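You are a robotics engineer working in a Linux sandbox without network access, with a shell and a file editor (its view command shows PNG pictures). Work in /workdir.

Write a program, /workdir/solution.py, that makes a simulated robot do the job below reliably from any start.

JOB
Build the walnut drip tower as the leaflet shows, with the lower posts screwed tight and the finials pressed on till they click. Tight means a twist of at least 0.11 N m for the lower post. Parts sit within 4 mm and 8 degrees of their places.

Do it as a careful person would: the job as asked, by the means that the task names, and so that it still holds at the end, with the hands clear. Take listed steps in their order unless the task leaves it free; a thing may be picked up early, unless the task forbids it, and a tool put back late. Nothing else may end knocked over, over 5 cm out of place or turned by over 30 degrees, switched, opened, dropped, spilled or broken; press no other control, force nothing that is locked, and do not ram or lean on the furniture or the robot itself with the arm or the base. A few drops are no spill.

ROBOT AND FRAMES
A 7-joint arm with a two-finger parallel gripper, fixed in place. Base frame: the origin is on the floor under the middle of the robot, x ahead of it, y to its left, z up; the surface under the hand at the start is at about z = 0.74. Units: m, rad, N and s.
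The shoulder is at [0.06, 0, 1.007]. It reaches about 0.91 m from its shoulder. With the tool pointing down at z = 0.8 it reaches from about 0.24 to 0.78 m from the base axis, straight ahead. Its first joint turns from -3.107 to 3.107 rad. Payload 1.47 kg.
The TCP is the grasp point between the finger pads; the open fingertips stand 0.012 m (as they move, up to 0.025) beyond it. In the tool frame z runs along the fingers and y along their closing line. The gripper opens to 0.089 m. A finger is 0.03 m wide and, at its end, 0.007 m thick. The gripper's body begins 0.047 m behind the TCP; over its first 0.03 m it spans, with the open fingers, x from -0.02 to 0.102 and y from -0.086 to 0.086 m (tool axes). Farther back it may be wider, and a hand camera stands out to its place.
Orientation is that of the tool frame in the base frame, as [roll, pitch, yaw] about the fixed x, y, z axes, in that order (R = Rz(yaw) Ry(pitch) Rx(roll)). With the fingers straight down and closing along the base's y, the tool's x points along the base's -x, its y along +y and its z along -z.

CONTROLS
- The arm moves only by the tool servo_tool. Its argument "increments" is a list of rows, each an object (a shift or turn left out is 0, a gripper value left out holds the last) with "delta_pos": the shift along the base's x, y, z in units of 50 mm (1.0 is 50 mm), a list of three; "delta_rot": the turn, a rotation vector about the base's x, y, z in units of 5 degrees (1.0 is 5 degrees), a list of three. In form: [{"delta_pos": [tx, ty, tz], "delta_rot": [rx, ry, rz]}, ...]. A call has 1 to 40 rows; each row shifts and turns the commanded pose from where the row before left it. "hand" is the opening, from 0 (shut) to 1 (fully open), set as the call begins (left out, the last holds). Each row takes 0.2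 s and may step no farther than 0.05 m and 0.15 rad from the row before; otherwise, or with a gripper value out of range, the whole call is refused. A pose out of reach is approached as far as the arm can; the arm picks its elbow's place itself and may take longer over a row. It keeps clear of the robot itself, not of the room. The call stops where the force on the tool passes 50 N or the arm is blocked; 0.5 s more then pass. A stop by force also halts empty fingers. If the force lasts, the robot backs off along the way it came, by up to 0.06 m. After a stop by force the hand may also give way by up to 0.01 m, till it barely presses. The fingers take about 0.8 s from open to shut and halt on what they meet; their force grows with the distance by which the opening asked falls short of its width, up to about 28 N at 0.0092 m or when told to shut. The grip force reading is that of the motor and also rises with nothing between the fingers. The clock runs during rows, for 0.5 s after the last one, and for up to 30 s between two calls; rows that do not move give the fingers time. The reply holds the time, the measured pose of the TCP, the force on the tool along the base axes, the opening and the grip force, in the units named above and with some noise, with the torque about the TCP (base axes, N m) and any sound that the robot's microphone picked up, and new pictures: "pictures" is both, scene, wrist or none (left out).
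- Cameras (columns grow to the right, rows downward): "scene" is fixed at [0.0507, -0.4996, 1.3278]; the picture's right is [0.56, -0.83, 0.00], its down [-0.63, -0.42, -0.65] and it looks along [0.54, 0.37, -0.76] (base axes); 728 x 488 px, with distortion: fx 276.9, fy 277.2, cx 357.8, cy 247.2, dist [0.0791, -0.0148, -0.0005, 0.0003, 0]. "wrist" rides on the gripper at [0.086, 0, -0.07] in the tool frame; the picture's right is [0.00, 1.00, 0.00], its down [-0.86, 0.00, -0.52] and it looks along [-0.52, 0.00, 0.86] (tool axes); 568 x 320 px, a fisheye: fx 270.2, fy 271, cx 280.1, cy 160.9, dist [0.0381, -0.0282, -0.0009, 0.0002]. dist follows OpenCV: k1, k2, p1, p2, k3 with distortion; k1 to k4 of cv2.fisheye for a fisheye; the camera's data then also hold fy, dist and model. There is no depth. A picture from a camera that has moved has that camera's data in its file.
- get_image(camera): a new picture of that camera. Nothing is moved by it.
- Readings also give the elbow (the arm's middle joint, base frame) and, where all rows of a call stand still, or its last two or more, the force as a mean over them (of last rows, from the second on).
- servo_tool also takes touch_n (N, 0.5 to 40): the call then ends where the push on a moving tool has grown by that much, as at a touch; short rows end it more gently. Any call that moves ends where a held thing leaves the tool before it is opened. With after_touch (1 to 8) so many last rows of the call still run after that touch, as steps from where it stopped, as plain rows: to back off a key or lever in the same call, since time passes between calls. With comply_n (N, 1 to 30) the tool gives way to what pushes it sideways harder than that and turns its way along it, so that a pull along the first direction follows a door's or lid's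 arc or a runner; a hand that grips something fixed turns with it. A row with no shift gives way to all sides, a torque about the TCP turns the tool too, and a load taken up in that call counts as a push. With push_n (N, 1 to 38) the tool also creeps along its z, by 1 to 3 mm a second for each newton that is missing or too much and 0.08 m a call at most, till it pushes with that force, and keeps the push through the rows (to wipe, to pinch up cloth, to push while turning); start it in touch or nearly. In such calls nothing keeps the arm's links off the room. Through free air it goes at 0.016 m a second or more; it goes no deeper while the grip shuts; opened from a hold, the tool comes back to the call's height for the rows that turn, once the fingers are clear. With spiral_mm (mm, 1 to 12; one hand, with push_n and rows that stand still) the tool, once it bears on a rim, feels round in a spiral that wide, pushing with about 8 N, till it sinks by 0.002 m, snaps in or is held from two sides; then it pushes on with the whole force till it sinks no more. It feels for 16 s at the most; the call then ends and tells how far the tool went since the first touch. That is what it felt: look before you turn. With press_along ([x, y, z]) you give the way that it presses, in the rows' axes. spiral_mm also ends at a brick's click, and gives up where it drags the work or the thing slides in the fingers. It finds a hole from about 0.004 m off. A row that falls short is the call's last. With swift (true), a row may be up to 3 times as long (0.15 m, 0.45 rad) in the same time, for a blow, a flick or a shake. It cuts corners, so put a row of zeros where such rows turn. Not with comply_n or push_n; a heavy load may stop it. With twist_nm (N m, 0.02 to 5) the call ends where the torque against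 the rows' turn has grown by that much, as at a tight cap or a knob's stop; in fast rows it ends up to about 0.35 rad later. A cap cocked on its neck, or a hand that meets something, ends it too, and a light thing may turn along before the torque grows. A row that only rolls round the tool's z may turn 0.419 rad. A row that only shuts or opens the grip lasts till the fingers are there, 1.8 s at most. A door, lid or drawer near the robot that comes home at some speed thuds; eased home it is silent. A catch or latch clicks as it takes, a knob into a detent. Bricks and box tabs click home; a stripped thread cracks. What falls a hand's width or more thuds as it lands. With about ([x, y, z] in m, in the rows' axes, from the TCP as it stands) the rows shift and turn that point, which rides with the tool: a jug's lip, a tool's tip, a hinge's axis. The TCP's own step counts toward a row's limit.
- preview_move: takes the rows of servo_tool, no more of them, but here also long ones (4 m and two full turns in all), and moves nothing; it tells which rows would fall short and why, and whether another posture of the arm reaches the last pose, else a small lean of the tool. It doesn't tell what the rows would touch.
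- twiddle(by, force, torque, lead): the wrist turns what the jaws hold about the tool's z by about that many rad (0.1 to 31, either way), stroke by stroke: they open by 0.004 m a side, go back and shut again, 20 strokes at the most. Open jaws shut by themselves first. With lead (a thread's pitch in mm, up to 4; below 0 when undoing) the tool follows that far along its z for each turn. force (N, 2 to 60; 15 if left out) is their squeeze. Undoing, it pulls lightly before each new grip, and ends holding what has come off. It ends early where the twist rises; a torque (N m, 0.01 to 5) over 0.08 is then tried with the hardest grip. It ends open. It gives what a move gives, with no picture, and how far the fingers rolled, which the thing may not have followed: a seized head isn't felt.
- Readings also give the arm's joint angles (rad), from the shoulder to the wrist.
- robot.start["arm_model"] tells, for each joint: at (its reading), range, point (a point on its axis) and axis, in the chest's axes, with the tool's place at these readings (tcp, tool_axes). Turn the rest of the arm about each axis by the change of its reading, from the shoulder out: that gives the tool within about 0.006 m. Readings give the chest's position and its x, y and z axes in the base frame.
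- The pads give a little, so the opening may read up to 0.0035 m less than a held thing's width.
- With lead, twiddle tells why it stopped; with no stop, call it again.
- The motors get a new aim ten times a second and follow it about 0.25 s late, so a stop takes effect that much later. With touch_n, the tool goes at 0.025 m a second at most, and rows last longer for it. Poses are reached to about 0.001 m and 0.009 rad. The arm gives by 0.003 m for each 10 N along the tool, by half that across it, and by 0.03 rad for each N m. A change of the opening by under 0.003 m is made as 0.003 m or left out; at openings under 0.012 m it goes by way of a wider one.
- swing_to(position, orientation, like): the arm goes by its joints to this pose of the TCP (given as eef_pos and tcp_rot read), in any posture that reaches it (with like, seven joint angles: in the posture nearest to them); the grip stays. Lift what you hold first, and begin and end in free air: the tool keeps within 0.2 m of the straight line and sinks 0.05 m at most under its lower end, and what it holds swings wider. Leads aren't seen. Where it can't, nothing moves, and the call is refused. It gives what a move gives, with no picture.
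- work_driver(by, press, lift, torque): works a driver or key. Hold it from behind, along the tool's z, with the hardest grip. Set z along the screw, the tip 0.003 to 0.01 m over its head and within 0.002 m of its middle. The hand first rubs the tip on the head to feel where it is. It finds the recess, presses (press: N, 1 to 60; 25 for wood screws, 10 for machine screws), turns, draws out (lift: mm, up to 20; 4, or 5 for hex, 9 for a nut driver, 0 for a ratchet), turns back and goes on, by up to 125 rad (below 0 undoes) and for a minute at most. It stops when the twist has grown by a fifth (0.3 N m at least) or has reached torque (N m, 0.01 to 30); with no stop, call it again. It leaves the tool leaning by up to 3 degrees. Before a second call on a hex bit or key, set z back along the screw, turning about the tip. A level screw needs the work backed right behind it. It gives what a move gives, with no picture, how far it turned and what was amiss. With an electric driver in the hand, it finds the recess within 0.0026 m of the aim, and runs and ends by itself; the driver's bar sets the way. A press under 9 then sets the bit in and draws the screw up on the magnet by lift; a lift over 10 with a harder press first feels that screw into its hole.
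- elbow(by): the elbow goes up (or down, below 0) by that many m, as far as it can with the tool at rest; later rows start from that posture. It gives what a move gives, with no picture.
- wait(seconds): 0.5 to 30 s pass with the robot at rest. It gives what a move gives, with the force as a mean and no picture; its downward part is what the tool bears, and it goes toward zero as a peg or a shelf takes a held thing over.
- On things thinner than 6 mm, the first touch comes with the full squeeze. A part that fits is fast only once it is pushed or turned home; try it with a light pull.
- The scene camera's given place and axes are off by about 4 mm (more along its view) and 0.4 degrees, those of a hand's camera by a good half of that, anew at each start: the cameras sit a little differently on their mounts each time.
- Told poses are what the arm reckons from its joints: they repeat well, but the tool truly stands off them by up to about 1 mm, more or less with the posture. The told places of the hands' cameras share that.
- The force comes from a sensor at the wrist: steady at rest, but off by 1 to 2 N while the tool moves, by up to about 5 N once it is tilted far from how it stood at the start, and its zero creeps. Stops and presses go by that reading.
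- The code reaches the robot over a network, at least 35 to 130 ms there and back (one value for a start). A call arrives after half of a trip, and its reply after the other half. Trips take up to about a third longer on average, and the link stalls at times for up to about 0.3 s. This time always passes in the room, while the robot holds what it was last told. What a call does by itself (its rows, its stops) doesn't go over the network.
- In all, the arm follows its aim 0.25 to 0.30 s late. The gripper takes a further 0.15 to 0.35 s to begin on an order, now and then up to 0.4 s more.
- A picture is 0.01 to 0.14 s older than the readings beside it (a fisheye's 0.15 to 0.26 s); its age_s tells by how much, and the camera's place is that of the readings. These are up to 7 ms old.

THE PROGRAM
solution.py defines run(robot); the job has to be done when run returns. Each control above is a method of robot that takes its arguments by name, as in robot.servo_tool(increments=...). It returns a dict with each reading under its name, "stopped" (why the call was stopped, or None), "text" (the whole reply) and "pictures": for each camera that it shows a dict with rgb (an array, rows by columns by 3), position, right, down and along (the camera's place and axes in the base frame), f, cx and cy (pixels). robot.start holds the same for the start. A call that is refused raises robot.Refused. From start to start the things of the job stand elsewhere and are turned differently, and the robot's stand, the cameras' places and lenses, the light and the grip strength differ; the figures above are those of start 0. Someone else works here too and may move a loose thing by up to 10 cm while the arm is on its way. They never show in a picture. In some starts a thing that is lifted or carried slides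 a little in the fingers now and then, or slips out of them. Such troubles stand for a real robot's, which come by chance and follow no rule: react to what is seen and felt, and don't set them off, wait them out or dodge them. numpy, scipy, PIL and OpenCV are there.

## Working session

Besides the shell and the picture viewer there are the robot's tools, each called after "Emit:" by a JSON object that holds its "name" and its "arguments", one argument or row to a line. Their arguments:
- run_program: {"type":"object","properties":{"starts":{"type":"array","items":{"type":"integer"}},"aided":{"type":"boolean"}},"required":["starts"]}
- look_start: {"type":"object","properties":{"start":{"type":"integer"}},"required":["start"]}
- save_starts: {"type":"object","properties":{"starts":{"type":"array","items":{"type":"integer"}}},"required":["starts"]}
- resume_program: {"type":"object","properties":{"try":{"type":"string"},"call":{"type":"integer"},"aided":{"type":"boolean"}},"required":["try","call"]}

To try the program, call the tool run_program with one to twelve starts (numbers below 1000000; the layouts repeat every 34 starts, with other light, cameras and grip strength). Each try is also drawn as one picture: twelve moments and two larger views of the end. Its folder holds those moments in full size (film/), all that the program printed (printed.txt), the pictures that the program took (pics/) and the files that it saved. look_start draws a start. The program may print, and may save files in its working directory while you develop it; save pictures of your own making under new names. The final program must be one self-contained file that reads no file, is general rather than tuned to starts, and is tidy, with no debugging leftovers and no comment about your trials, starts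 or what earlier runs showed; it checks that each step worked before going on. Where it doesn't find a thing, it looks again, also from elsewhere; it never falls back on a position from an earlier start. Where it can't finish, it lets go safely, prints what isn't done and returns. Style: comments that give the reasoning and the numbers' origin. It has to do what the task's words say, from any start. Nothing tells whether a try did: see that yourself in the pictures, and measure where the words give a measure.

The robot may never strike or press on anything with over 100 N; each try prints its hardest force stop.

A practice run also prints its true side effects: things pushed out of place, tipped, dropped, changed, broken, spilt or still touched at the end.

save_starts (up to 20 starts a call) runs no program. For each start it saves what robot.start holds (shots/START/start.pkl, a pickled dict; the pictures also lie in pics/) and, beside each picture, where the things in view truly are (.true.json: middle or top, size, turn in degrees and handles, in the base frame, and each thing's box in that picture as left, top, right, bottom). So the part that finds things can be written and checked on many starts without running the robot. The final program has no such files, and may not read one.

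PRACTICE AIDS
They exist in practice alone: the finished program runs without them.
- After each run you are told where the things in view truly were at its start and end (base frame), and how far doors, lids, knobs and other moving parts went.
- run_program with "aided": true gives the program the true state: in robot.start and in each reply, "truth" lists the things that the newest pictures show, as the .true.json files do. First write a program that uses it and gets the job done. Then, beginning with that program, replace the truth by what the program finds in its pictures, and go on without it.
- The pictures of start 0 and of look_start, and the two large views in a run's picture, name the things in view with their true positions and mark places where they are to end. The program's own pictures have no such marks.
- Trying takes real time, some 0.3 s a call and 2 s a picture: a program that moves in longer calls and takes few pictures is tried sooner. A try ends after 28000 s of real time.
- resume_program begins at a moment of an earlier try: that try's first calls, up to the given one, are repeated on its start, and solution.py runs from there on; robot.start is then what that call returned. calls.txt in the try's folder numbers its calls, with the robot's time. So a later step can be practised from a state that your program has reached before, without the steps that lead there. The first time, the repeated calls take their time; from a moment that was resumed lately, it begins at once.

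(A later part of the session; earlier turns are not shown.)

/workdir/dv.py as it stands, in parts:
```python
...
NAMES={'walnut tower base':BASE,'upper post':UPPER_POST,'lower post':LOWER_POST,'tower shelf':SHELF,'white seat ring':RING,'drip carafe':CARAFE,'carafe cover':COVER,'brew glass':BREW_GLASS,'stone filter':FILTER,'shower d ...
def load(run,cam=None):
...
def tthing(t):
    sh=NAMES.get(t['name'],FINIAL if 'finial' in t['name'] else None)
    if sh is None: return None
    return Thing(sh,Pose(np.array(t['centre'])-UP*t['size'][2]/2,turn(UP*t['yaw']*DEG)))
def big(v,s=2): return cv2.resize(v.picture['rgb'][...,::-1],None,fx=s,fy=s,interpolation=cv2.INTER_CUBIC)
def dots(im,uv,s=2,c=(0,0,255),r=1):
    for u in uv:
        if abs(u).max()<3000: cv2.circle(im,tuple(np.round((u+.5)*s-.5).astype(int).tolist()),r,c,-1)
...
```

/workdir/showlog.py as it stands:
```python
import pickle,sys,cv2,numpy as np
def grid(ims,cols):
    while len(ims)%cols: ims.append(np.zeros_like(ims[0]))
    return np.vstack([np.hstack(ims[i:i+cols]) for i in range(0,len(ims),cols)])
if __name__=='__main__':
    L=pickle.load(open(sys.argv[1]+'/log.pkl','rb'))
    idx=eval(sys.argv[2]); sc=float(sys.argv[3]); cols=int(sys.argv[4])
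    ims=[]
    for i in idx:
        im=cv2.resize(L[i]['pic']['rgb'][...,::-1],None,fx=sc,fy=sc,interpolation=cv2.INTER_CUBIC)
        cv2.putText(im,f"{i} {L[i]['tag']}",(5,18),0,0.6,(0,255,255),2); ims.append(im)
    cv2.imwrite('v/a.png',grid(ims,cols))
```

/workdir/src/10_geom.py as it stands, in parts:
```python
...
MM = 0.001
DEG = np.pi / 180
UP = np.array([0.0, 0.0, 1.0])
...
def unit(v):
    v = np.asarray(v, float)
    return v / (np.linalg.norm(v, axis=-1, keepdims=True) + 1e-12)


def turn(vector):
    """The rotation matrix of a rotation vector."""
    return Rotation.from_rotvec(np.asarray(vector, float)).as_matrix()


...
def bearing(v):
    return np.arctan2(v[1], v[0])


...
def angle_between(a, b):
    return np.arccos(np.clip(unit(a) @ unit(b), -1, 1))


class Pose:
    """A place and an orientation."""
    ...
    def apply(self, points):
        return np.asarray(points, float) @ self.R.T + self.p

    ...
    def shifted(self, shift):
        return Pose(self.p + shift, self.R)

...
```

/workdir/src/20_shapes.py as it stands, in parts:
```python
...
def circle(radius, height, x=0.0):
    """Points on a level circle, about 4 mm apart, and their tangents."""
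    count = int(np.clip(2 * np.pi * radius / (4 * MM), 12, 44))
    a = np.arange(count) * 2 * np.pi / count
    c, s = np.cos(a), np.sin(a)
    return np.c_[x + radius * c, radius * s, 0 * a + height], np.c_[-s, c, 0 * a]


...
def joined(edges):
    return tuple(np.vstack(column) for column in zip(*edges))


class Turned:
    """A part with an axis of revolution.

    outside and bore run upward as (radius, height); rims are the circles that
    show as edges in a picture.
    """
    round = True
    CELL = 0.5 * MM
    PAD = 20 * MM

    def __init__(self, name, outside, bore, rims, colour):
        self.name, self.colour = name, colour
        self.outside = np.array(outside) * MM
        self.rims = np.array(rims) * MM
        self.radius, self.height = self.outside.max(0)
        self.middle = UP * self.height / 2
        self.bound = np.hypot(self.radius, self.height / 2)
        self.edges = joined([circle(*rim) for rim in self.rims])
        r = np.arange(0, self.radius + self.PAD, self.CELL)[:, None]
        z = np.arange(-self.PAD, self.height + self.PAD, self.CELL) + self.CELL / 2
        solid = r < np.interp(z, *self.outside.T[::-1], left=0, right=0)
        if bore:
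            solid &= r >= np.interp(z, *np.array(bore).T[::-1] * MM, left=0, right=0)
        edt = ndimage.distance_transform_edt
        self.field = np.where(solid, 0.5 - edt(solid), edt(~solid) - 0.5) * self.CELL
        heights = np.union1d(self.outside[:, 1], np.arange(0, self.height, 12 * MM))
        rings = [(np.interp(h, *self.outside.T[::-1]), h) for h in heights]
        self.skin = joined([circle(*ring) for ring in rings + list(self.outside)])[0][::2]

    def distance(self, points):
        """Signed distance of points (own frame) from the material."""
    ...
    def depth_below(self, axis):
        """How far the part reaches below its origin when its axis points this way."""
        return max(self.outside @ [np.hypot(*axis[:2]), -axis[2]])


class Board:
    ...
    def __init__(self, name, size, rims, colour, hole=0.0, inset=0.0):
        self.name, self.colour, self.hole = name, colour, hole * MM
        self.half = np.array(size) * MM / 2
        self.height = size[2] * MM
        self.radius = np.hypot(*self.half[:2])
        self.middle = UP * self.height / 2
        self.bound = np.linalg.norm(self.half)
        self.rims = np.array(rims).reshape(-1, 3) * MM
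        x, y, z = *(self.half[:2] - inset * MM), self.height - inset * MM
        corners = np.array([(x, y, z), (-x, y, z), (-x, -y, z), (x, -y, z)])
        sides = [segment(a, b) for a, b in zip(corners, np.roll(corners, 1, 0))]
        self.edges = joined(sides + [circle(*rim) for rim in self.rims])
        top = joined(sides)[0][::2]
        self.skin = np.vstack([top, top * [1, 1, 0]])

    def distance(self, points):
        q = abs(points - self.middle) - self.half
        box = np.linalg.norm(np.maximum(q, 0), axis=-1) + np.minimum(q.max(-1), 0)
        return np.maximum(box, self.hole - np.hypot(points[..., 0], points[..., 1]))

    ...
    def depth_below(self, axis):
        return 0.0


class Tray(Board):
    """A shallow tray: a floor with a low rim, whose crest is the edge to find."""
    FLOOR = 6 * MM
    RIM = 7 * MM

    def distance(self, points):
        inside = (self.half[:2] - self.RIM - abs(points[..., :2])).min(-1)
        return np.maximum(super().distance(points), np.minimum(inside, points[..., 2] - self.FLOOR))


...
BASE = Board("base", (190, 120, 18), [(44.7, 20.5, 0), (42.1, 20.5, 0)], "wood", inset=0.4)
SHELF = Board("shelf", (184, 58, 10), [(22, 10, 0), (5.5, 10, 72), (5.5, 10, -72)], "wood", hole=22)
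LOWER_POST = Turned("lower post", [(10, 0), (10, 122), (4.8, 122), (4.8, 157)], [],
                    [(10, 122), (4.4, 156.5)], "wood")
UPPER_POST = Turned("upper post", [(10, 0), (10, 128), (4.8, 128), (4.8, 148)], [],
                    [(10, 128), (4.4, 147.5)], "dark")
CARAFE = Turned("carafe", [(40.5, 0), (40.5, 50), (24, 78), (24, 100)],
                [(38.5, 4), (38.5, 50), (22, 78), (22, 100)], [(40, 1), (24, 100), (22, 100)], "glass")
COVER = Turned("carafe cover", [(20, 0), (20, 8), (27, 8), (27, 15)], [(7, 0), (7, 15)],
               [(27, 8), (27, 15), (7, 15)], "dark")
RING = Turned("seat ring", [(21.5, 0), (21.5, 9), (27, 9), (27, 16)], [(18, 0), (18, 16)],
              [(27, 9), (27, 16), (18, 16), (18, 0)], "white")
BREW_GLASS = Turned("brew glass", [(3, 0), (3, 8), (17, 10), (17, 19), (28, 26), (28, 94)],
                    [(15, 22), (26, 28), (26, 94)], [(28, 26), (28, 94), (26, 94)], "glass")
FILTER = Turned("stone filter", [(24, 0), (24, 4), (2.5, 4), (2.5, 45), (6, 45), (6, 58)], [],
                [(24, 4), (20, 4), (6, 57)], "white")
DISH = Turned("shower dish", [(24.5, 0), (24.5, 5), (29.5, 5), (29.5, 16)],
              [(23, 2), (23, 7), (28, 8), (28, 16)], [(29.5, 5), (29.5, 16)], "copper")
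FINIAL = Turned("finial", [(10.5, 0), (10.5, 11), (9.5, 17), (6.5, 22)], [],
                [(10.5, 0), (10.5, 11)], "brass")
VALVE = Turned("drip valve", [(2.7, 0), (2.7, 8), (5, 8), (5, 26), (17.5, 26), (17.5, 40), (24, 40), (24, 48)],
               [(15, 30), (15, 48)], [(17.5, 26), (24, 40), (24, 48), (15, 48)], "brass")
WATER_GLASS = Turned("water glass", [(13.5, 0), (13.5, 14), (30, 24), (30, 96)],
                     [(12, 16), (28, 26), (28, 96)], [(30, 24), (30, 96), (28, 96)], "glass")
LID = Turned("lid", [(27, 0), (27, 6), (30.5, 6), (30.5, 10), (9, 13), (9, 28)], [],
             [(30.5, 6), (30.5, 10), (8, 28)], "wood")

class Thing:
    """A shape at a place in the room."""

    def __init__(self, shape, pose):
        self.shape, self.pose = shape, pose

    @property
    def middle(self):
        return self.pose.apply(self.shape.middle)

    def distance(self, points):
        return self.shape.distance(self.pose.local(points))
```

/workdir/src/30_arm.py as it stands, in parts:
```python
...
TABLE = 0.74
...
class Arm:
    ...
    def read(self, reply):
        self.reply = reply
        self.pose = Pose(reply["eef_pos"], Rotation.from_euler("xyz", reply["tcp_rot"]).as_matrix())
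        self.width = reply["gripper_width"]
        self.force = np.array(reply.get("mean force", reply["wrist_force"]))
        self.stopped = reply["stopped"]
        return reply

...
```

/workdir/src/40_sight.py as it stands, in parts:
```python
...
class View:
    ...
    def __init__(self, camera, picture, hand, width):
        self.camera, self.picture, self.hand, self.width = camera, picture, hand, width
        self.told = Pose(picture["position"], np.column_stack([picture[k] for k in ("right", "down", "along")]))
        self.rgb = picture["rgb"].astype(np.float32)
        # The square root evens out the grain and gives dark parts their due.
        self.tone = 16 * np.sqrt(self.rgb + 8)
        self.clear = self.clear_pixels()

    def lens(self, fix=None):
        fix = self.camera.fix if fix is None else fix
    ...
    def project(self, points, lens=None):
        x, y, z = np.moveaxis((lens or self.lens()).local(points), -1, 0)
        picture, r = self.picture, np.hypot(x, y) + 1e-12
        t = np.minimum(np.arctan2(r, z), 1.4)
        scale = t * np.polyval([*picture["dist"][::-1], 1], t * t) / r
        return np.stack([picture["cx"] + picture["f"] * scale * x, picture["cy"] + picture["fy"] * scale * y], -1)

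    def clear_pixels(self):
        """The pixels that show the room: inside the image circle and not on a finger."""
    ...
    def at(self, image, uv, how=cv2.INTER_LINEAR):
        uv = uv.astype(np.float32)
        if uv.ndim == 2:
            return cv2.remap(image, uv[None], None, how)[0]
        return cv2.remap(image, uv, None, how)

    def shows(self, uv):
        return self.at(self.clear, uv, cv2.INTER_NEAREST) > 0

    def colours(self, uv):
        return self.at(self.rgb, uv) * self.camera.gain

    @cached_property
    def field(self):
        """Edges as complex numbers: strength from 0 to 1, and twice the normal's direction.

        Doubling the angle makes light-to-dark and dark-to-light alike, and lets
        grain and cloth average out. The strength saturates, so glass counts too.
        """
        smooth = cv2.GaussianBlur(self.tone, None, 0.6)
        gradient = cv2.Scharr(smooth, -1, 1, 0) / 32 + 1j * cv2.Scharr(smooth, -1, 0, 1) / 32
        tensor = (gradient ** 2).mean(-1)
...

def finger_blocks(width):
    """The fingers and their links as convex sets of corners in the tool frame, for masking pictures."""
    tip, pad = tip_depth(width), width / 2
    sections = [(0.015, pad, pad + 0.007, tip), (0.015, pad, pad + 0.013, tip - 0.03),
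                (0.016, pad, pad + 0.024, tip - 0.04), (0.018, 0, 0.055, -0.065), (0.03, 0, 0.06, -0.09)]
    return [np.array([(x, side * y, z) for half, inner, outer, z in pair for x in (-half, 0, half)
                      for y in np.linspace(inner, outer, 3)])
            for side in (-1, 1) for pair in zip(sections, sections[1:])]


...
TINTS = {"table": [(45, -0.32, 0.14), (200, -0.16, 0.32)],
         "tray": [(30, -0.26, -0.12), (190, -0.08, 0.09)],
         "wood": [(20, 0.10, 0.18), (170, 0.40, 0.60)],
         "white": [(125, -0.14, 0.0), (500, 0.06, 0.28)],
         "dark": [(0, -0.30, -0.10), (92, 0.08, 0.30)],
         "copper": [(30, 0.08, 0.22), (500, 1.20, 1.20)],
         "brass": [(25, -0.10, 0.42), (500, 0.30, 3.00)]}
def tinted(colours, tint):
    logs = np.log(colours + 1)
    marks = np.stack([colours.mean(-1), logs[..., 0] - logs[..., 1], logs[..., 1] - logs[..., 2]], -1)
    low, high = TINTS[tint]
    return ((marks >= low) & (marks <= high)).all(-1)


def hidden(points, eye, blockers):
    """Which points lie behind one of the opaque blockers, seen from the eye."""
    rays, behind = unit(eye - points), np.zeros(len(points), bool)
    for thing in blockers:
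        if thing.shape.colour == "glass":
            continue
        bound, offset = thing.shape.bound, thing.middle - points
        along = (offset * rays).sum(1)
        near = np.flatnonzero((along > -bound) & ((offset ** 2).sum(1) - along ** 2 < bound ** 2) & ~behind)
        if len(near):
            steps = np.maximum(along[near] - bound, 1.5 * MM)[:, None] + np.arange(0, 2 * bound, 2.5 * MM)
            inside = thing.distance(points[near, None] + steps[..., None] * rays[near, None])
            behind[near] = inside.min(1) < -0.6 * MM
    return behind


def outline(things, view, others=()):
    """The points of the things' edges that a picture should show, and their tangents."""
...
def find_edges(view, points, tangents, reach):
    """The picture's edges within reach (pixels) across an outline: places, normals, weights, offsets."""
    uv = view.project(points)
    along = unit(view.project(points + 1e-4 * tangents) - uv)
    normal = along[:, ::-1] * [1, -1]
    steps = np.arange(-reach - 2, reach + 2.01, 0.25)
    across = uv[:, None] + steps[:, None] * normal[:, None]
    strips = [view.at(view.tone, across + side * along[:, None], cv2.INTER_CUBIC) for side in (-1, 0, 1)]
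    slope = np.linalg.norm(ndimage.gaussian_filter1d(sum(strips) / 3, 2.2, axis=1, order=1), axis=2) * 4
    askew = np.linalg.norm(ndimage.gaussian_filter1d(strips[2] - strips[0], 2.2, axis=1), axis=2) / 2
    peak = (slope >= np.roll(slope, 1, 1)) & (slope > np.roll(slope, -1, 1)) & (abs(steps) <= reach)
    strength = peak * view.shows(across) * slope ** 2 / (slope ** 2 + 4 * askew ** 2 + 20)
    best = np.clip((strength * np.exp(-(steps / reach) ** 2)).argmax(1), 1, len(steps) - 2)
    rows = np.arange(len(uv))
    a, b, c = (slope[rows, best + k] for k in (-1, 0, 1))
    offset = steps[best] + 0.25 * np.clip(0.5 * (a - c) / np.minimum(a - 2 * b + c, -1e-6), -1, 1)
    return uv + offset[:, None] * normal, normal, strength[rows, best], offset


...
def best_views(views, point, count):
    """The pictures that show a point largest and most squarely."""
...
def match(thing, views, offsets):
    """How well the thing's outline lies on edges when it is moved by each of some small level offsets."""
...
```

View /workdir/v/a.png

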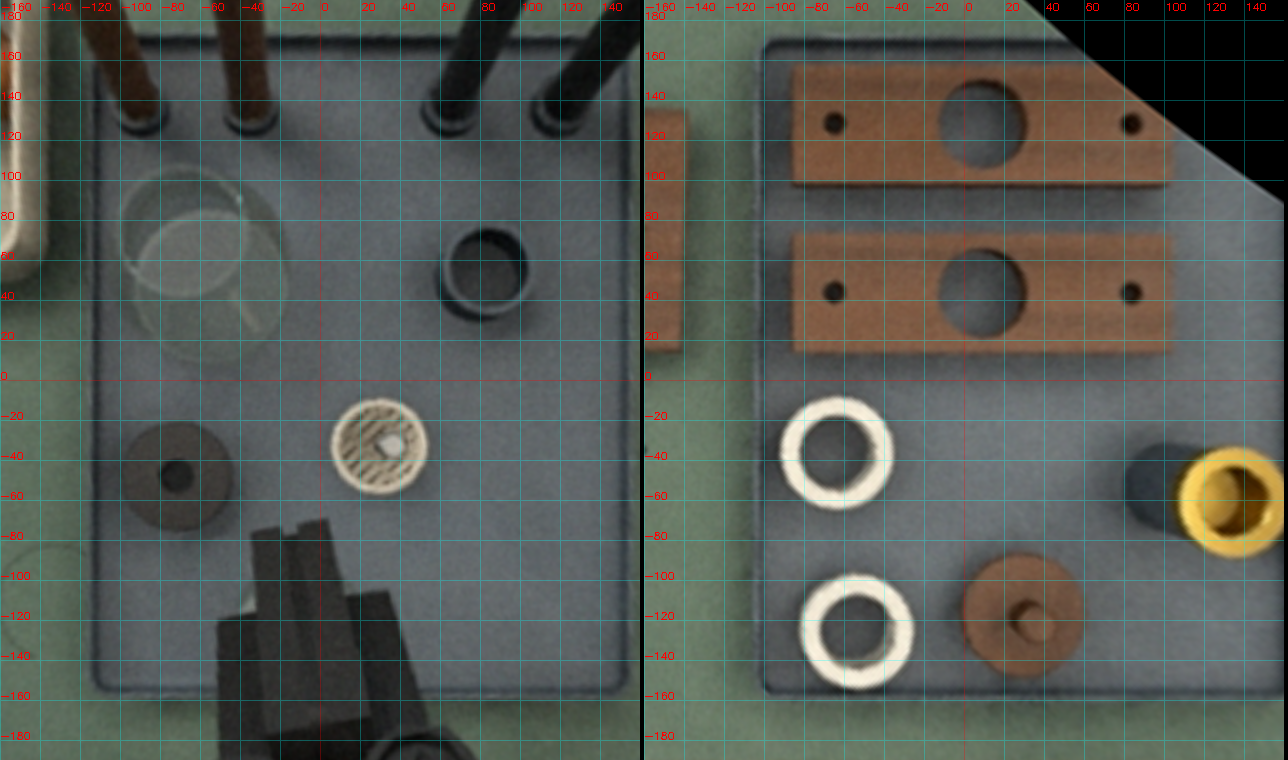

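```bash
cd /workdir && python3 - <<'E'
s=open('src/20_shapes.py').read()
s=s.replace('''        self.skin = joined([circle(*ring) for ring in rings + list(self.outside)])[0][::2]
''','''        self.skin = joined([circle(*ring) for ring in rings + list(self.outside)])[0][::2]
        self.core = inner_points(self)
''')
s=s.replace('''        self.skin = np.vstack([top, top * [1, 1, 0]])
''','''        self.skin = np.vstack([top, top * [1, 1, 0]])
        self.core = inner_points(self)
''')
s=s.replace('''class Turned:
''','''def inner_points(shape):
    """Points inside the material: from any side, they show the part's colour."""
    box = np.random.default_rng(0).uniform(-1, 1, (4000, 3)) * [shape.radius, shape.radius, shape.height / 2]
    points = box + shape.middle
    return points[shape.distance(points) < -0.7 * MM][:150]


class Turned:
''')
s=s.replace('''class Tray(Board):
    """A shallow tray: a floor with a low rim, whose crest is the edge to find."""
    FLOOR = 6 * MM
    RIM = 7 * MM
''','''class Tray(Board):
    """A shallow tray: a floor and a rim, which is taken twice as wide as it is."""
    FLOOR = 6 * MM
    RIM = 8 * MM
''')
open('src/20_shapes.py','w').write(s)
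E
cat > src/50_find.py <<'E'


# ------------------------------------------------------------ finding parts

class Chart:
    """The table from above: for each cell and colour, the share of the pictures that show it there."""
    CELL = 3 * MM
    CORNER = np.array([-0.25, -0.9, TABLE + 0.008])

    def __init__(self, views):
        x, y = np.mgrid[0:1.25:self.CELL, 0:1.8:self.CELL]
        self.points = self.CORNER + np.stack([x, y, 0 * x], -1)
        seen, votes = np.zeros(x.shape), {tint: np.zeros(x.shape) for tint in TINTS}
        for view in views:
            uv = view.project(self.points)
            weight = view.shows(uv) * unit(view.told.p - self.points)[..., 2] ** 2
            seen += weight
            colours = view.colours(uv)
            for tint in TINTS:
                votes[tint] += weight * tinted(colours, tint)
        self.seen = seen > 0.1
        self.share = {tint: votes[tint] / (seen + 1e-6) * self.seen for tint in TINTS}

    def disc(self, diameter):
        return cv2.getStructuringElement(cv2.MORPH_ELLIPSE, (int(diameter / self.CELL) | 1,) * 2)

    def patches(self, mask, least_width):
        """The outlines of a mask's patches, largest first."""
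        mask = cv2.morphologyEx(mask.astype(np.uint8), cv2.MORPH_OPEN, self.disc(least_width))
        outlines = cv2.findContours(mask, cv2.RETR_EXTERNAL, cv2.CHAIN_APPROX_SIMPLE)[0]
        return sorted(outlines, key=cv2.contourArea, reverse=True)

    def table_top(self):
        """The cells of the table: all that the largest green patches enclose."""
        green = self.patches(self.share["table"] > 0.5, 0.02)
        top = np.zeros(self.seen.shape, np.uint8)
        if green:
            large = [patch for patch in green if cv2.contourArea(patch) > 0.2 * cv2.contourArea(green[0])]
            cv2.fillConvexPoly(top, cv2.convexHull(np.vstack(large)), 1)
        return top > 0

    def box(self, patch, height, kind=Board):
        """The box round a patch, standing on the table."""
        (y, x), (width, length), angle = cv2.minAreaRect(patch)
        shape = kind("furniture", np.array([length * self.CELL, width * self.CELL, height]) / MM, [], None)
        middle = [*self.CORNER[:2] + self.CELL * np.array([x, y]), TABLE]
        return Thing(shape, Pose(middle, turn(-UP * angle * DEG)))

    def trays(self):
        patches = self.patches((self.share["tray"] > 0.4) & self.table_top(), 0.009)
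        return [self.box(patch, 0.012, Tray) for patch in patches
                if cv2.contourArea(cv2.convexHull(patch)) * self.CELL ** 2 > 0.06]

    def spots(self, tint, area):
        """Places, one tile apart, near which a part of this colour may be."""
        if tint in self.share:
            area = area & (self.share[tint] > 0.35)
        step = int(TILE / self.CELL)
        near = cv2.dilate((area & self.seen).astype(np.uint8), np.ones((step + 4, step + 4), np.uint8))
        return self.points[::step, ::step][near[::step, ::step] > 0]


TILE = 0.045
OFFSETS = np.array([(x, y, 0) for x in np.arange(-0.024, 0.025, 0.002) for y in np.arange(-0.024, 0.025, 0.002)])


def resting(shape, tilt, yaw, spot):
    """The shape with its middle over a spot and its lowest point on it."""
    R = turn(UP * yaw) @ turn([0, tilt, 0])
    return Thing(shape, Pose(spot - R @ shape.middle * [1, 1, 0] + UP * shape.depth_below(R[:, 2]), R))


def colour_share(thing, views, others=()):
    """How much of the thing shows in its own colour."""
    if thing.shape.colour not in TINTS:
        return 1.0
    points, hits, count = thing.pose.apply(thing.shape.core), 0, 1
    for view in views:
        uv = view.project(points)
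        shown = view.shows(uv) & ~hidden(points, view.told.p, others)
        hits, count = hits + (tinted(view.colours(uv), thing.shape.colour) & shown).sum(), count + shown.sum()
    return hits / count


def settle(thing, views, others=(), shift=0.004, lean=0.03):
    """Fit a thing that is roughly placed, and rate the result by its edges and its colour."""
    near = best_views(views, thing.middle, 4)
    if not near:
        return thing, 0.0
    (thing,), support = fit([thing], near, [shift] * 3 + [lean, lean, max(lean, 0.03)], others)
    return thing, support * min(1.0, colour_share(thing, near, others) / 0.5)


def search(shape, views, spots, tilts, others=(), keep=6):
    """The best fits of a shape that rests near one of the spots at one of the tilts, as (rating, thing)."""
    guesses = []
    for spot in spots:
        near = best_views(views, spot + UP * min(shape.radius, shape.height / 2), 3)
        for tilt in tilts:
            if not shape.round:
                # A board's round middle is found first, then the way it is turned.
                score = match(Thing(shape.hub, Pose(spot)), near, OFFSETS)
                if score.max() > 0.15:
                    turned = [resting(shape, 0, yaw, spot + OFFSETS[score.argmax()])
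                              for yaw in np.arange(0, np.pi, 3 * DEG)]
                    guesses += [(match(thing, near, OFFSETS[:1] * 0)[0], thing) for thing in turned]
                continue
            for yaw in np.arange(0, 2 * np.pi, 15 * DEG) if np.sin(tilt) > 0.01 else [0]:
                thing = resting(shape, tilt, yaw, spot)
                score = match(thing, near, OFFSETS)
                guesses.append((score.max(), Thing(shape, thing.pose.shifted(OFFSETS[score.argmax()]))))
    found, tried = [], []
    for _, thing in sorted(guesses, key=lambda guess: -guess[0]):
        if len(found) < keep and not any(np.linalg.norm(thing.middle - old.middle) < 0.012
                                         and angle_between(thing.pose.axis, old.pose.axis) < 0.4 for old in tried):
            tried.append(thing)
            found.append(settle(thing, views, others, lean=0.03 if np.sin(thing.pose.tilt) < 0.01 else 0.15)[::-1])
    return sorted(found, key=lambda pair: -pair[0])
E
python3 - <<'E'
s=open('/workdir/src/20_shapes.py').read()
s=s.replace('''

class Thing:''','''HOLDERS = [Turned("holder", [(radius, 0), (radius, height)], [(radius - 3.5, 0), (radius - 3.5, height)],
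                  [(radius, 0), (radius, height), (radius - 3.5, height)], "holder")
           for radius, height in ((22.5, 22), (23, 39), (18, 10))]
BASE.hub = Turned("brass ring", [(44.7, 18), (44.7, 20.5)], [], BASE.rims[:, :2] / MM, "brass")
SHELF.hub = Turned("shelf hole", [(22, 9), (22, 10)], [], [(22, 10)], "wood")


class Thing:''')
open('/workdir/src/20_shapes.py','w').write(s)
E
cat > t_find.py <<'E'
exec(open('/workdir/dv.py').read())
FIX=pickle.load(open('fix008.pkl','rb'))
for run in sys.argv[1:]:
    run='008_start'+run
    cam,V,T=load(run); cam.fix=FIX[run]; V=V[:9]; t0=time.time()
    px=np.vstack([v.rgb[v.clear>0][::20] for v in V])
    cam.gain=TABLE_GREEN/np.median(px[(px[:,1]>1.08*px[:,0])&(px[:,1]>1.05*px[:,2])&(px[:,1]>60)],0)
    ch=Chart(V); top=ch.table_top(); trays=ch.trays()
    print(run,len(trays),round(time.time()-t0,1))
    for sh in [BASE,SHELF,RING,LID,DISH,COVER,FILTER,LOWER_POST,UPPER_POST,FINIAL,VALVE,CARAFE,WATER_GLASS,BREW_GLASS]+HOLDERS:
        t0=time.time()
        sp=ch.spots(sh.colour,top); sp[:,2]=.743+(.008 if sh is SHELF else 0)
        r=search(sh,V,sp,[0])
        tt=[np.array(t['centre']) for t in T if tthing(t) and tthing(t).shape is sh]
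        def lab(th):
            d,n=min((np.linalg.norm(th.middle-t['centre']),t['name']) for t in T)
            return f"*{d*1000:.0f}" if any(np.linalg.norm(th.middle-c)<.008 for c in tt) else (f"({n[:9]})" if d<.03 else '')
        print(f'  {sh.name:13s}{len(sp):4d} {time.time()-t0:4.1f}s',' '.join(f'{s:.2f}{lab(th)}' for s,th in r[:5]),[t['tilt'] for t in T if tthing(t) and tthing(t).shape is sh and t['tilt']] or '')
E
export OMP_NUM_THREADS=1 OPENBLAS_NUM_THREADS=1; python3 t_find.py 13 > /tmp/a & python3 t_find.py 18 >/tmp/b; wait; cat /tmp/a /tmp/b
```

```text
008_start13 2 1.1
  base           88 14.4s 0.74*3 0.35(walnut to) 0.28 0.24(tower she) 0.15 
  shelf          88 18.1s 0.82*1 0.81*2 0.33 0.13 0.00(white sea) 
  seat ring      65  0.6s 0.76*2 0.76*2 0.32(stone fil) 0.07 0.00 
  lid            88  0.8s 0.58*4 0.33(shower di) 0.00(white sea) 0.00(white sea) 0.00 
  shower dish   101  0.7s 0.66*2 0.55(tower lid) 0.12(drip valv) 0.04 0.00(white sea) 
  carafe cover  270  1.3s 0.71*2 0.64(white sea) 0.56(white sea) 0.00(drip valv) 0.00(shower di) 
  stone filter   65  0.6s 0.67*2 0.21 0.20(white sea) 0.16(white sea) 0.09 
  lower post     88  0.6s 0.63 0.53*1 0.16 0.07 0.06 
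  upper post    270  1.3s 0.65*1 0.64*2 0.41 0.39(upper pos) 0.06 
  finial         60  0.3s 0.58 0.52 0.33(drip valv) 0.33 0.22 
  drip valve     60  0.6s 0.17 0.09 0.02 0.02 0.02 [180]
  carafe        339  1.6s 0.44*2 0.38 0.34 0.25 0.24 
  water glass   339  1.6s 0.34(brew glas) 0.34 0.32 0.31 0.29 
  brew glass    339  1.6s 0.48*1 0.37 0.35 0.33 0.29 
  holder        339  1.5s 0.67 0.42(tower she) 0.41(tower she) 0.40(drip valv) 0.35(white sea) 
  holder        339  1.7s 0.61 0.44 0.37 0.29(white sea) 0.29(shower di) 
  holder        339  1.3s 0.52 0.37(drip valv) 0.35(white sea) 0.33(stone fil) 0.31 
008_start18 2 1.1
  base           75 14.1s 0.69*3 0.18(tower she) 0.17(tower she) 0.16(tower she) 0.06(tower lid) 
  shelf          75 16.3s 0.78*3 0.74*3 0.23 0.20(tower she) 0.13(white sea) 
  seat ring      51  0.5s 0.73*3 0.71*3 0.30(stone fil) 0.07 0.00(tower she) 
  lid            75  0.7s 0.57*4 0.23 0.22(shower di) 0.20 0.00(white sea) 
  shower dish    89  0.6s 0.64*3 0.52(tower lid) 0.25 0.22(tower she) 0.00(white sea) 
  carafe cover  213  1.1s 0.67*2 0.52(white sea) 0.52(white sea) 0.01(stone fil) 0.00(shower di) 
  stone filter   51  0.6s 0.63*2 0.15(white sea) 0.15(white sea) 0.02 0.00 
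  lower post     75  0.6s 0.53 0.46*2 0.25 0.16 0.05 
  upper post    213  1.1s 0.59*3 0.58*3 0.09 0.02(lower pos) 0.00 
  finial         35  0.3s 0.44 0.33 0.11 0.05 0.05 
  drip valve     35  0.5s 0.65*2 0.03 0.02 0.01 0.01(shower di) 
  carafe        292  1.5s 0.42 0.40*3 0.26 0.26 0.20 
  water glass   292  1.6s 0.37 0.36*3 0.35 0.30 0.27 
  brew glass    292  1.6s 0.39 0.36(water gla) 0.32 0.31 0.28 [46]
  holder        292  1.5s 0.61 0.45(stone fil) 0.38(tower she) 0.38(tower she) 0.32(white sea) 
  holder        292  1.5s 0.49 0.46 0.29 0.27(white sea) 0.26(white sea) 
  holder        292  1.3s 0.50 0.34(white sea) 0.34(shower di) 0.30(white sea) 0.29 
```

```bash
cd /workdir && python3 - <<'E'
exec(open('/workdir/dv.py').read())
FIX=pickle.load(open('fix008.pkl','rb'))
ims=[]
for run in ['008_start13','008_start18','008_start14','008_start3']:
    cam,V,T=load(run); cam.fix=FIX[run]; V=V[:9]
    for sh in (CARAFE,WATER_GLASS,BREW_GLASS):
        t=[t for t in T if NAMES.get(t['name']) is sh][0]
        for v in (best_views(V,np.array(t['centre']),2)*2)[:2]:
            u=v.project(np.array(t['centre']))
            im=cv2.getRectSubPix(v.picture['rgb'][...,::-1].copy(),(90,90),tuple(u.tolist()))
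            im=cv2.resize(im,None,fx=3,fy=3,interpolation=cv2.INTER_CUBIC).astype(float)
            im=np.clip((im-np.median(im))*2+128,0,255).astype(np.uint8); ims.append(im)
cv2.imwrite('v/a.png',grid(ims,6))
E
```

```text
(no output)
```

View /workdir/v/a.png

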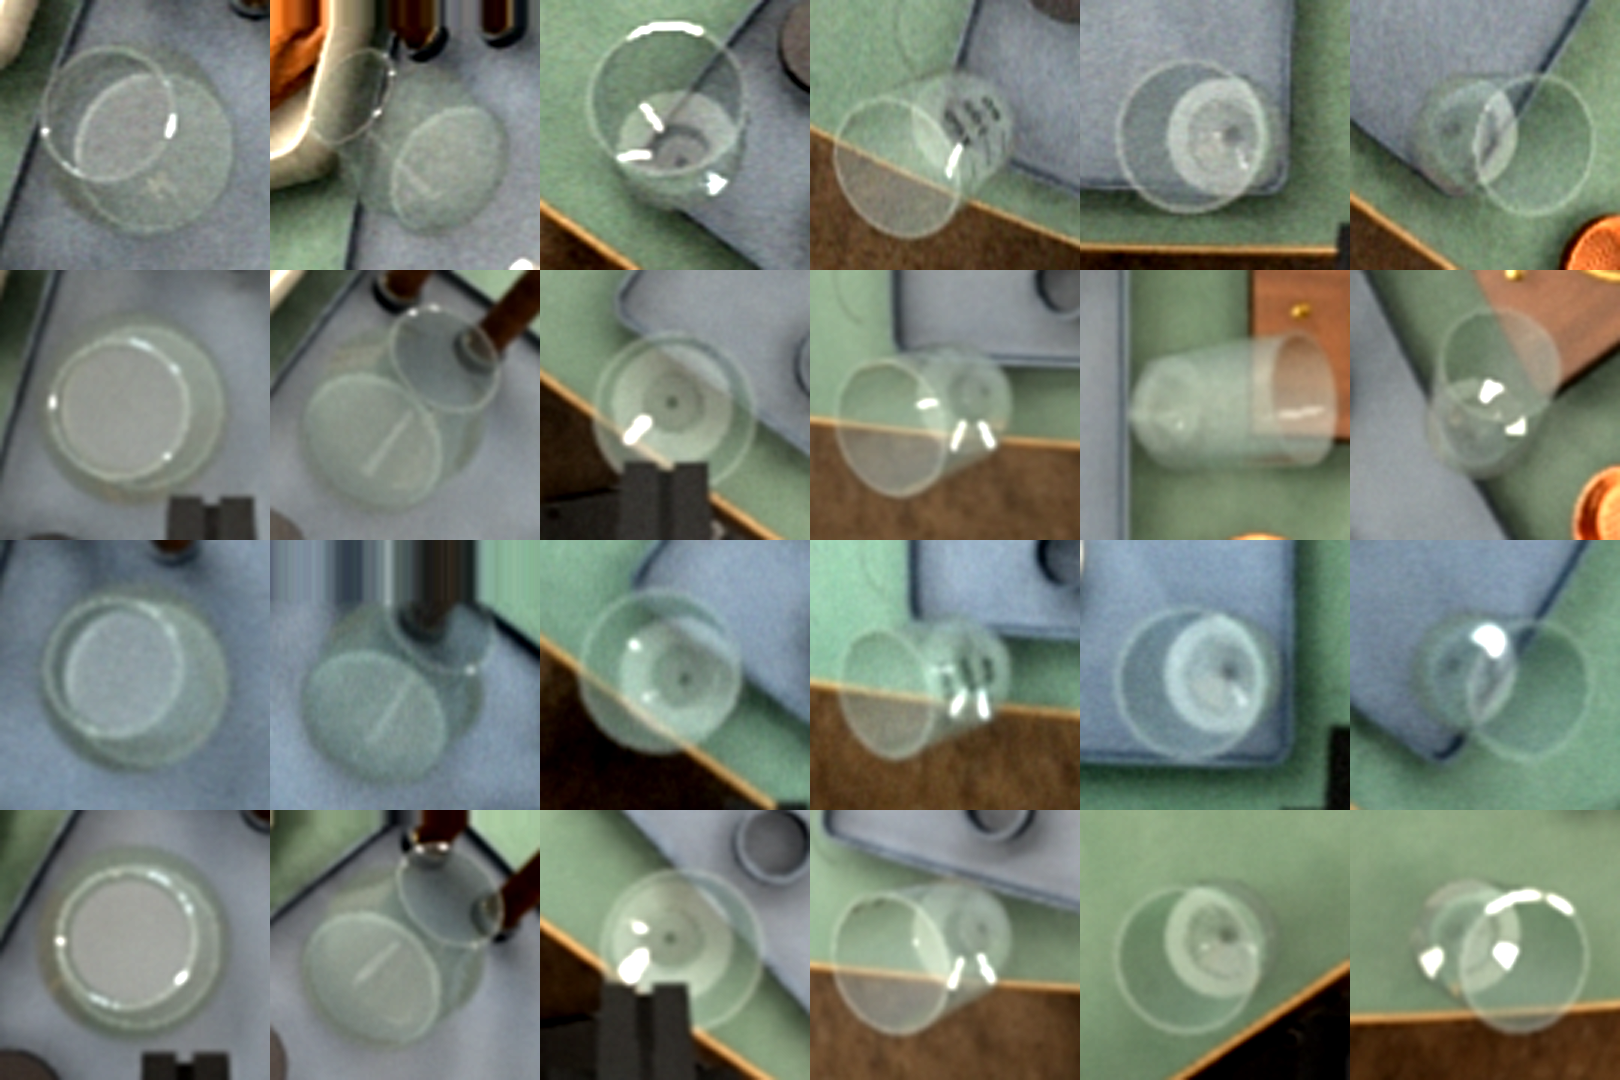

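```bash
cd /workdir && python3 - <<'E'
s=open('src/40_sight.py').read()
s=s.replace('''        self.clear = self.clear_pixels()
''','''        self.clear = self.clear_pixels()
        self.grain = np.median(abs(self.tensor())[self.clear > 0])
''')
a=s.index('    @cached_property\n    def field'); b=s.index('def finger_blocks')
s=s[:a]+'''    def tensor(self):
        """The squared gradient as a complex number, so with twice its direction."""
        smooth = cv2.GaussianBlur(self.tone, None, 0.6)
        return ((cv2.Scharr(smooth, -1, 1, 0) + 1j * cv2.Scharr(smooth, -1, 0, 1)) ** 2).mean(-1) / 32 ** 2

    @cached_property
    def field(self):
        """The edges, with a strength that saturates, so that faint glass counts too.

        The doubled direction makes light-to-dark and dark-to-light alike, and
        lets grain and cloth average out.
        """
        tensor = self.tensor()
        tensor = (tensor * self.clear / (abs(tensor) + 3 * self.grain)).astype(np.complex64)
        pair = cv2.resize(tensor[..., None].view(np.float32), None, fx=self.ZOOM, fy=self.ZOOM)
        return pair.view(np.complex64)[..., 0]


'''+s[b:]
s=s.replace("(slope ** 2 + 4 * askew ** 2 + 20)","(slope ** 2 + 6 * askew ** 2 + 6 * view.grain)")
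open('src/40_sight.py','w').write(s)
s=open('src/50_find.py').read()
s=s.replace('''    if thing.shape.colour not in TINTS:
        return 1.0
''','''    if thing.shape.colour == "glass":
        return gleam_share(thing, views, others)
''')
s=s.replace('''def colour_share(''','''def gleam_share(thing, views, others):
    """How much of a glass's mouth shows as a line that is brighter than both its sides."""
    points, tangents = circle(thing.shape.outside[-1, 0] - 1 * MM, thing.shape.height)
    points, tangents, hits, count = thing.pose.apply(points), tangents @ thing.pose.R.T, 0, 10
    for view in views:
        uv = view.project(points)
        along = unit(view.project(points + 1e-4 * tangents) - uv)
        line, *sides = (sum(view.at(view.tone, uv + k * along + side * along[:, ::-1] * [1, -1]).mean(-1)
                            for k in (-1.5, 0, 1.5)) / 3 for side in (0, -2.5, 2.5))
        shown = view.shows(uv) & ~hidden(points, view.told.p, others)
        hits, count = hits + (shown & (line > np.maximum(*sides) + 0.5)).sum(), count + shown.sum()
    return hits / count


def colour_share(''')
s=s.replace("colour_share(thing, near, others) / 0.5)","colour_share(thing, near, others) / 0.65)")
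open('src/50_find.py','w').write(s)
s=open('src/40_sight.py').read()
s=s.replace('''         "copper"''','''         "holder": [(0, -0.45, -0.35), (125, -0.05, 0.12)],
         "copper"''')
open('src/40_sight.py','w').write(s)
s=open('t_find.py').read()
s=s.replace("for sh in [BASE,SHELF,RING,LID,DISH,COVER,FILTER,LOWER_POST,UPPER_POST,FINIAL,VALVE,CARAFE,WATER_GLASS,BREW_GLASS]+HOLDERS:","for sh in eval(sys.argv[1]):").replace("sys.argv[1:]","sys.argv[2:]").replace("round(time.time()-t0,1))\n    for","round(time.time()-t0,1),np.round([v.grain for v in V],1))\n    for")
open('t_find.py','w').write(s)
E
export OMP_NUM_THREADS=1 OPENBLAS_NUM_THREADS=1; S="[CARAFE,WATER_GLASS,BREW_GLASS]+HOLDERS"; python3 t_find.py "$S" 13 0 3 6 > /tmp/a & python3 t_find.py "$S" 18 11 14 19 >/tmp/b; wait; cat /tmp/a /tmp/b
```

```text
008_start13 2 1.1 [2.6 2.5 2.8 2.4 2.7 2.5 3.2 3.1 3.1]
  carafe        339  1.2s 0.34*2 0.05 0.00 0.00 0.00 
  water glass   339  1.2s 0.42*2 0.12(brew glas) 0.07 0.07 0.04 
  brew glass    339  1.2s 0.46*1 0.18 0.09 0.09 0.05 
  holder        153  0.7s 0.65 0.13(tower she) 0.11(tower she) 0.04(white sea) 0.03(white sea) 
  holder        153  0.7s 0.59 0.29 0.25 0.23(brew glas) 0.16(white sea) 
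  holder        153  0.6s 0.50 0.29 0.15(white sea) 0.11(white sea) 0.00(stone fil) 
008_start0 1 1.0 [2.  2.  1.6 1.8 1.2 1.3 1.3 1.2 1.6]
  carafe        272  1.1s 0.43*1 0.09 0.08 0.04 0.02 
  water glass   272  1.1s 0.12 0.09(brew glas) 0.04 0.04(tower lid) 0.00 
  brew glass    272  1.1s 0.51*1 0.12 0.10 0.06(white sea) 0.02 
  holder        114  0.6s 0.61 0.16(tower she) 0.14(tower she) 0.05(white sea) 0.04(white sea) 
  holder        114  0.6s 0.61 0.23(white sea) 0.12(white sea) 0.12(white sea) 0.08 
  holder        114  0.4s 0.26 0.19(white sea) 0.14(white sea) 0.00 0.00 
008_start3 2 1.1 [1.2 1.3 1.4 1.  1.2 1.1 1.5 1.6 1.7]
  carafe        355  1.4s 0.41*2 0.04 0.03 0.00 0.00 
  water glass   355  1.3s 0.33*2 0.08(brew glas) 0.03 0.03 0.01 
  brew glass    355  1.4s 0.43*2 0.24(water gla) 0.03 0.01 0.00 
  holder        147  0.9s 0.57 0.11(tower she) 0.09(tower she) 0.07(stone fil) 0.06(white sea) 
  holder        147  1.0s 0.49 0.25 0.14(white sea) 0.07(tower she) 0.06(white sea) 
  holder        147  0.7s 0.50 0.27 0.26 0.13(white sea) 0.12(white sea) 
008_start6 2 1.3 [2.8 2.8 3.  2.6 2.7 2.7 3.2 3.3 3.3]
  carafe        358  1.8s 0.38*2 0.11 0.00 0.00 0.00 
  water glass   358  1.7s 0.42*2 0.13 0.06 0.06 0.04 
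  brew glass    358  1.6s 0.45*1 0.25(water gla) 0.10 0.09 0.08 
  holder        156  0.8s 0.65 0.13(tower she) 0.12(tower she) 0.09(stone fil) 0.06(white sea) 
  holder        156  0.9s 0.60 0.35 0.11(white sea) 0.10(white sea) 0.01(tower lid) 
  holder        156  0.7s 0.49 0.30 0.22(white sea) 0.21(tower she) 0.20(white sea) 
008_start18 2 1.1 [1.1 1.2 1.4 1.  1.2 1.3 1.7 1.7 1.6]
  carafe        292  1.3s 0.43*2 0.05 0.02(drip valv) 0.01 0.00 
  water glass   292  1.2s 0.32*3 0.13 0.04(tower lid) 0.02 0.00 
  brew glass    292  1.3s 0.23(water gla) 0.16 0.08 0.06 0.04(tower lid) [46]
  holder        140  0.7s 0.62 0.11(tower she) 0.10(tower she) 0.08(stone fil) 0.04(white sea) 
  holder        140  0.7s 0.48 0.30 0.11(drip valv) 0.09(white sea) 0.08(white sea) 
  holder        140  0.6s 0.49 0.28 0.16(tower she) 0.15(white sea) 0.13(white sea) 
008_start11 2 1.1 [1.2 1.2 1.4 1.1 1.5 1.6 2.1 2.  2.1]
  carafe        355  1.4s 0.41*2 0.07 0.06 0.04 0.00 
  water glass   355  1.2s 0.51*2 0.20(brew glas) 0.09 0.04 0.04 
  brew glass    355  1.2s 0.53*1 0.20(water gla) 0.15 0.09 0.01 
  holder        153  0.7s 0.66 0.44 0.12(tower she) 0.12(tower she) 0.09(white sea) 
  holder        153  0.8s 0.58 0.48 0.23(carafe co) 0.08(white sea) 0.08(white sea) 
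  holder        153  0.6s 0.47 0.27 0.21(tower she) 0.18(white sea) 0.14(white sea) 
008_start14 2 1.0 [1.4 1.6 1.8 1.4 1.5 1.5 1.8 1.7 1.8]
  carafe        298  1.2s 0.26*3 0.06 0.01 0.00 0.00 
  water glass   298  1.1s 0.21*3 0.10 0.04 0.03 0.02 
  brew glass    298  1.5s 0.21*1 0.11(water gla) 0.05(white sea) 0.04 0.02 
  holder        146  0.9s 0.43 0.10(tower she) 0.10(tower she) 0.07(stone fil) 0.05(white sea) 
  holder        146  1.0s 0.36 0.28 0.20(carafe co) 0.07(white sea) 0.04(white sea) 
  holder        146  0.8s 0.40 0.31 0.16(tower she) 0.10(white sea) 0.08(white sea) 
008_start19 2 1.3 [2.3 2.5 2.3 2.8 2.  2.2 2.  1.9 2. ]
  carafe        324  1.7s 0.37*1 0.05 0.03 0.00 0.00 
  water glass   324  1.6s 0.45*1 0.08 0.04 0.03 0.02 
  brew glass    324  1.6s 0.12(water gla) 0.05 0.04(white sea) 0.03 0.02(tower lid) [90]
  holder        141  0.8s 0.54 0.12(tower she) 0.10(tower she) 0.06(white sea) 0.04(stone fil) 
  holder        141  0.7s 0.47(drip valv) 0.13(white sea) 0.09(stone fil) 0.08(white sea) 0.02 
  holder        141  0.7s 0.28 0.17 0.16(white sea) 0.14(white sea) 0.07 
```

```bash
cd /workdir && cat > t_lie.py <<'E'
exec(open('/workdir/dv.py').read())
FIX=pickle.load(open('fix008.pkl','rb')); ims=[]
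for run,sh in eval(sys.argv[1]):
    run='008_start%d'%run
    cam,V,T=load(run); cam.fix=FIX[run]; V0=V; V=V[:9]; t0=time.time()
    px=np.vstack([v.rgb[v.clear>0][::20] for v in V])
    cam.gain=TABLE_GREEN/np.median(px[(px[:,1]>1.08*px[:,0])&(px[:,1]>1.05*px[:,2])&(px[:,1]>60)],0)
    ch=Chart(V); top=ch.table_top()
    sp=ch.spots(sh.colour,top); sp[:,2]=.741
    r=search(sh,V,sp,np.array([45,62,77,90,180] if sh is BREW_GLASS else [61,80,100,180])*DEG,keep=12)
    t=[t for t in T if NAMES.get(t['name']) is sh][0]
    print(run,sh.name,len(sp),round(time.time()-t0),t['centre'],t['tilt'],t['yaw'])
    for s,th in r[:4]: print('   ',round(s,2),np.round(th.middle,3),round(th.pose.tilt/DEG),round(bearing(th.pose.axis)/DEG))
    th=r[0][1]
    for v in (best_views(V0,th.middle,3)*3)[:3]:
        im=big(v,4); dots(im,v.project(outline([th],v)[0]),4); u=(v.project(th.middle)+.5)*4
        ims.append(cv2.getRectSubPix(im,(400,400),tuple(u.tolist())))
cv2.imwrite(sys.argv[2],np.vstack([np.hstack(ims[i::3]) for i in range(3)]))
E
export OMP_NUM_THREADS=1 OPENBLAS_NUM_THREADS=1; python3 t_lie.py "[(18,BREW_GLASS),(0,VALVE)]" v/c.png > /tmp/a & python3 t_lie.py "[(19,BREW_GLASS),(13,VALVE)]" v/d.png >/tmp/b; wait; cat /tmp/a /tmp/b; python3 -c "
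import cv2,numpy as np
cv2.imwrite('v/a.png',np.hstack([cv2.imread('v/c.png'),cv2.imread('v/d.png')])[:800])"
```

```text
008_start18 brew glass 292 96 [0.404, 0.274, 0.776] 46 -143.0
    0.05 [ 0.956 -0.326  0.773] 77 -171
    0.04 [ 0.961 -0.303  0.769] 91 -135
    0.04 [ 0.964 -0.294  0.774] 63 -162
    0.03 [ 0.963 -0.291  0.78 ] 43 175
008_start0 drip valve 34 8 [0.337, -0.6, 0.754] 61 111.0
    0.26 [ 0.33  -0.605  0.77 ] 107 88
    0.23 [ 0.325 -0.611  0.761] 84 76
    0.22 [ 0.326 -0.607  0.765] 180 102
    0.09 [0.565 0.239 0.767] 178 -19
008_start19 brew glass 324 98 [0.452, -0.194, 0.768] 90 164.0
    0.18 [ 0.803 -0.625  0.776] 65 0
    0.06 [ 0.806 -0.65   0.772] 74 93
    0.03 [ 0.381 -0.235  0.788] 179 -157
    0.0 [0.266 0.02  0.769] 90 0
008_start13 drip valve 60 12 [0.752, -0.142, 0.764] 180 -4.0
    0.62 [ 0.752 -0.142  0.766] 180 -55
    0.35 [ 0.762 -0.139  0.749] 55 -178
    0.28 [ 0.755 -0.151  0.753] 59 129
    0.08 [0.899 0.201 0.756] 61 -104
```

View /workdir/v/a.png

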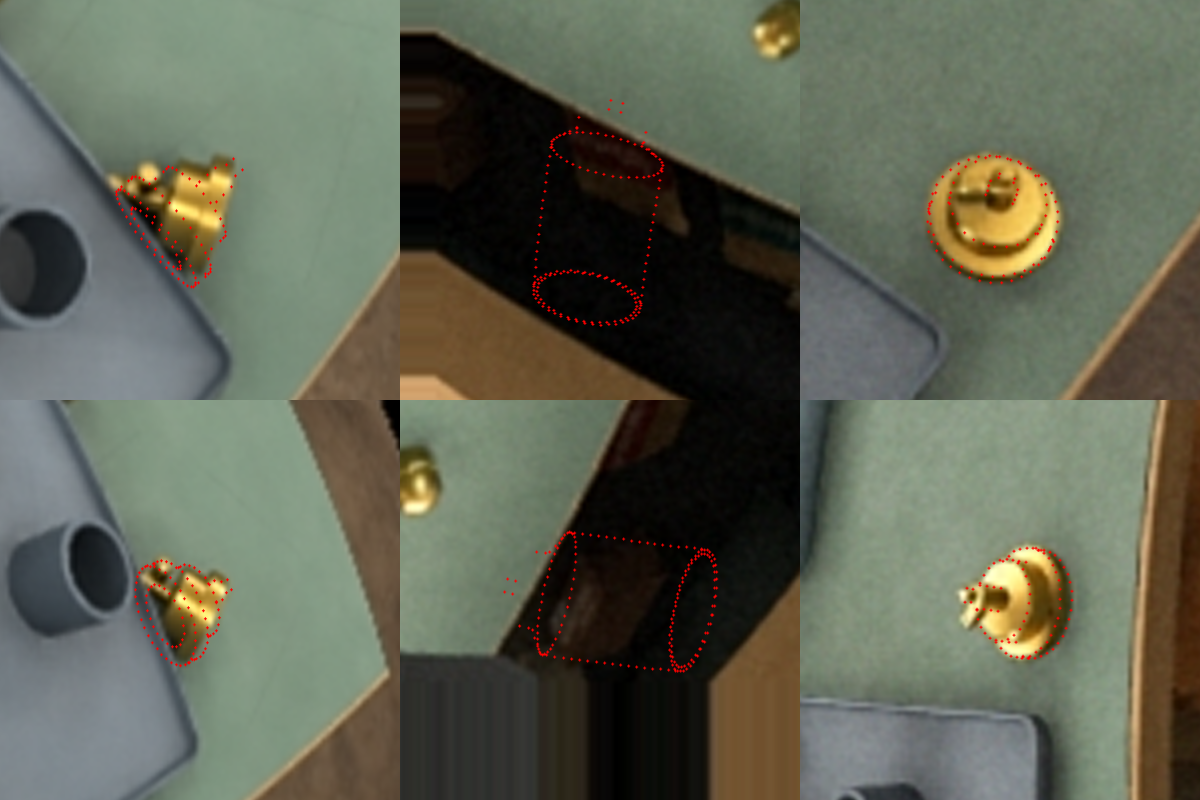

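```bash
cd /workdir && python3 - <<'E'
s=open('t_lie.py').read()
s=s.replace("    r=search(","    t=[t for t in T if NAMES.get(t['name']) is sh][0]\n    if len(sys.argv)>3: sp=sp[np.linalg.norm(sp[:,:2]-t['centre'][:2],axis=1)<.05]\n    r=search(").replace("keep=12","keep=40")
s=s.replace("round(bearing(th.pose.axis)/DEG))","round(bearing(th.pose.axis)/DEG),np.round([match(th,best_views(V,th.middle,3),OFFSETS[:1]*0)[0],colour_share(th,best_views(V,th.middle,4))],2))")
open('t_lie.py','w').write(s)
E
export OMP_NUM_THREADS=1 OPENBLAS_NUM_THREADS=1; python3 t_lie.py "[(18,BREW_GLASS),(0,VALVE)]" v/c.png 1 > /tmp/a & python3 t_lie.py "[(19,BREW_GLASS),(14,VALVE)]" v/d.png 1 >/tmp/b; wait; cat /tmp/a /tmp/b; python3 -c "
import cv2,numpy as np
cv2.imwrite('v/a.png',np.hstack([cv2.imread('v/c.png'),cv2.imread('v/d.png')])[:800])"
```

```text
008_start18 brew glass 4 5 [0.404, 0.274, 0.776] 46 -143.0
    0.17 [0.402 0.273 0.779] 46 -44 [0.41 0.29]
    0.06 [0.435 0.247 0.774] 87 -15 [0.17 0.2 ]
    0.06 [0.435 0.275 0.773] 65 -29 [0.12 0.21]
    0.06 [0.446 0.262 0.769] 86 -30 [0.14 0.24]
008_start0 drip valve 4 3 [0.337, -0.6, 0.754] 61 111.0
    0.31 [ 0.335 -0.6    0.756] 59 -157 [0.24 0.91]
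    0.26 [ 0.33  -0.605  0.77 ] 107 88 [0.3  0.77]
    0.26 [ 0.334 -0.598  0.762] 71 -151 [0.18 0.75]
    0.25 [ 0.343 -0.615  0.77 ] 108 121 [0.24 0.73]
008_start19 brew glass 4 5 [0.452, -0.194, 0.768] 90 164.0
    0.08 [ 0.467 -0.247  0.772] 89 -30 [0.16 0.25]
    0.07 [ 0.401 -0.225  0.78 ] 48 29 [0.14 0.22]
    0.05 [ 0.403 -0.227  0.773] 74 -151 [0.21 0.17]
    0.05 [ 0.445 -0.218  0.77 ] 91 76 [0.21 0.13]
008_start14 drip valve 4 4 [0.74, -0.126, 0.754] 61 5.0
    0.28 [ 0.739 -0.125  0.755] 63 -40 [0.38 0.98]
    0.22 [ 0.746 -0.13   0.765] 179 109 [0.29 0.84]
    0.21 [ 0.74  -0.128  0.754] 57 73 [0.15 0.7 ]
    0.2 [ 0.72  -0.139  0.762] 85 43 [0.2 0.7]
```

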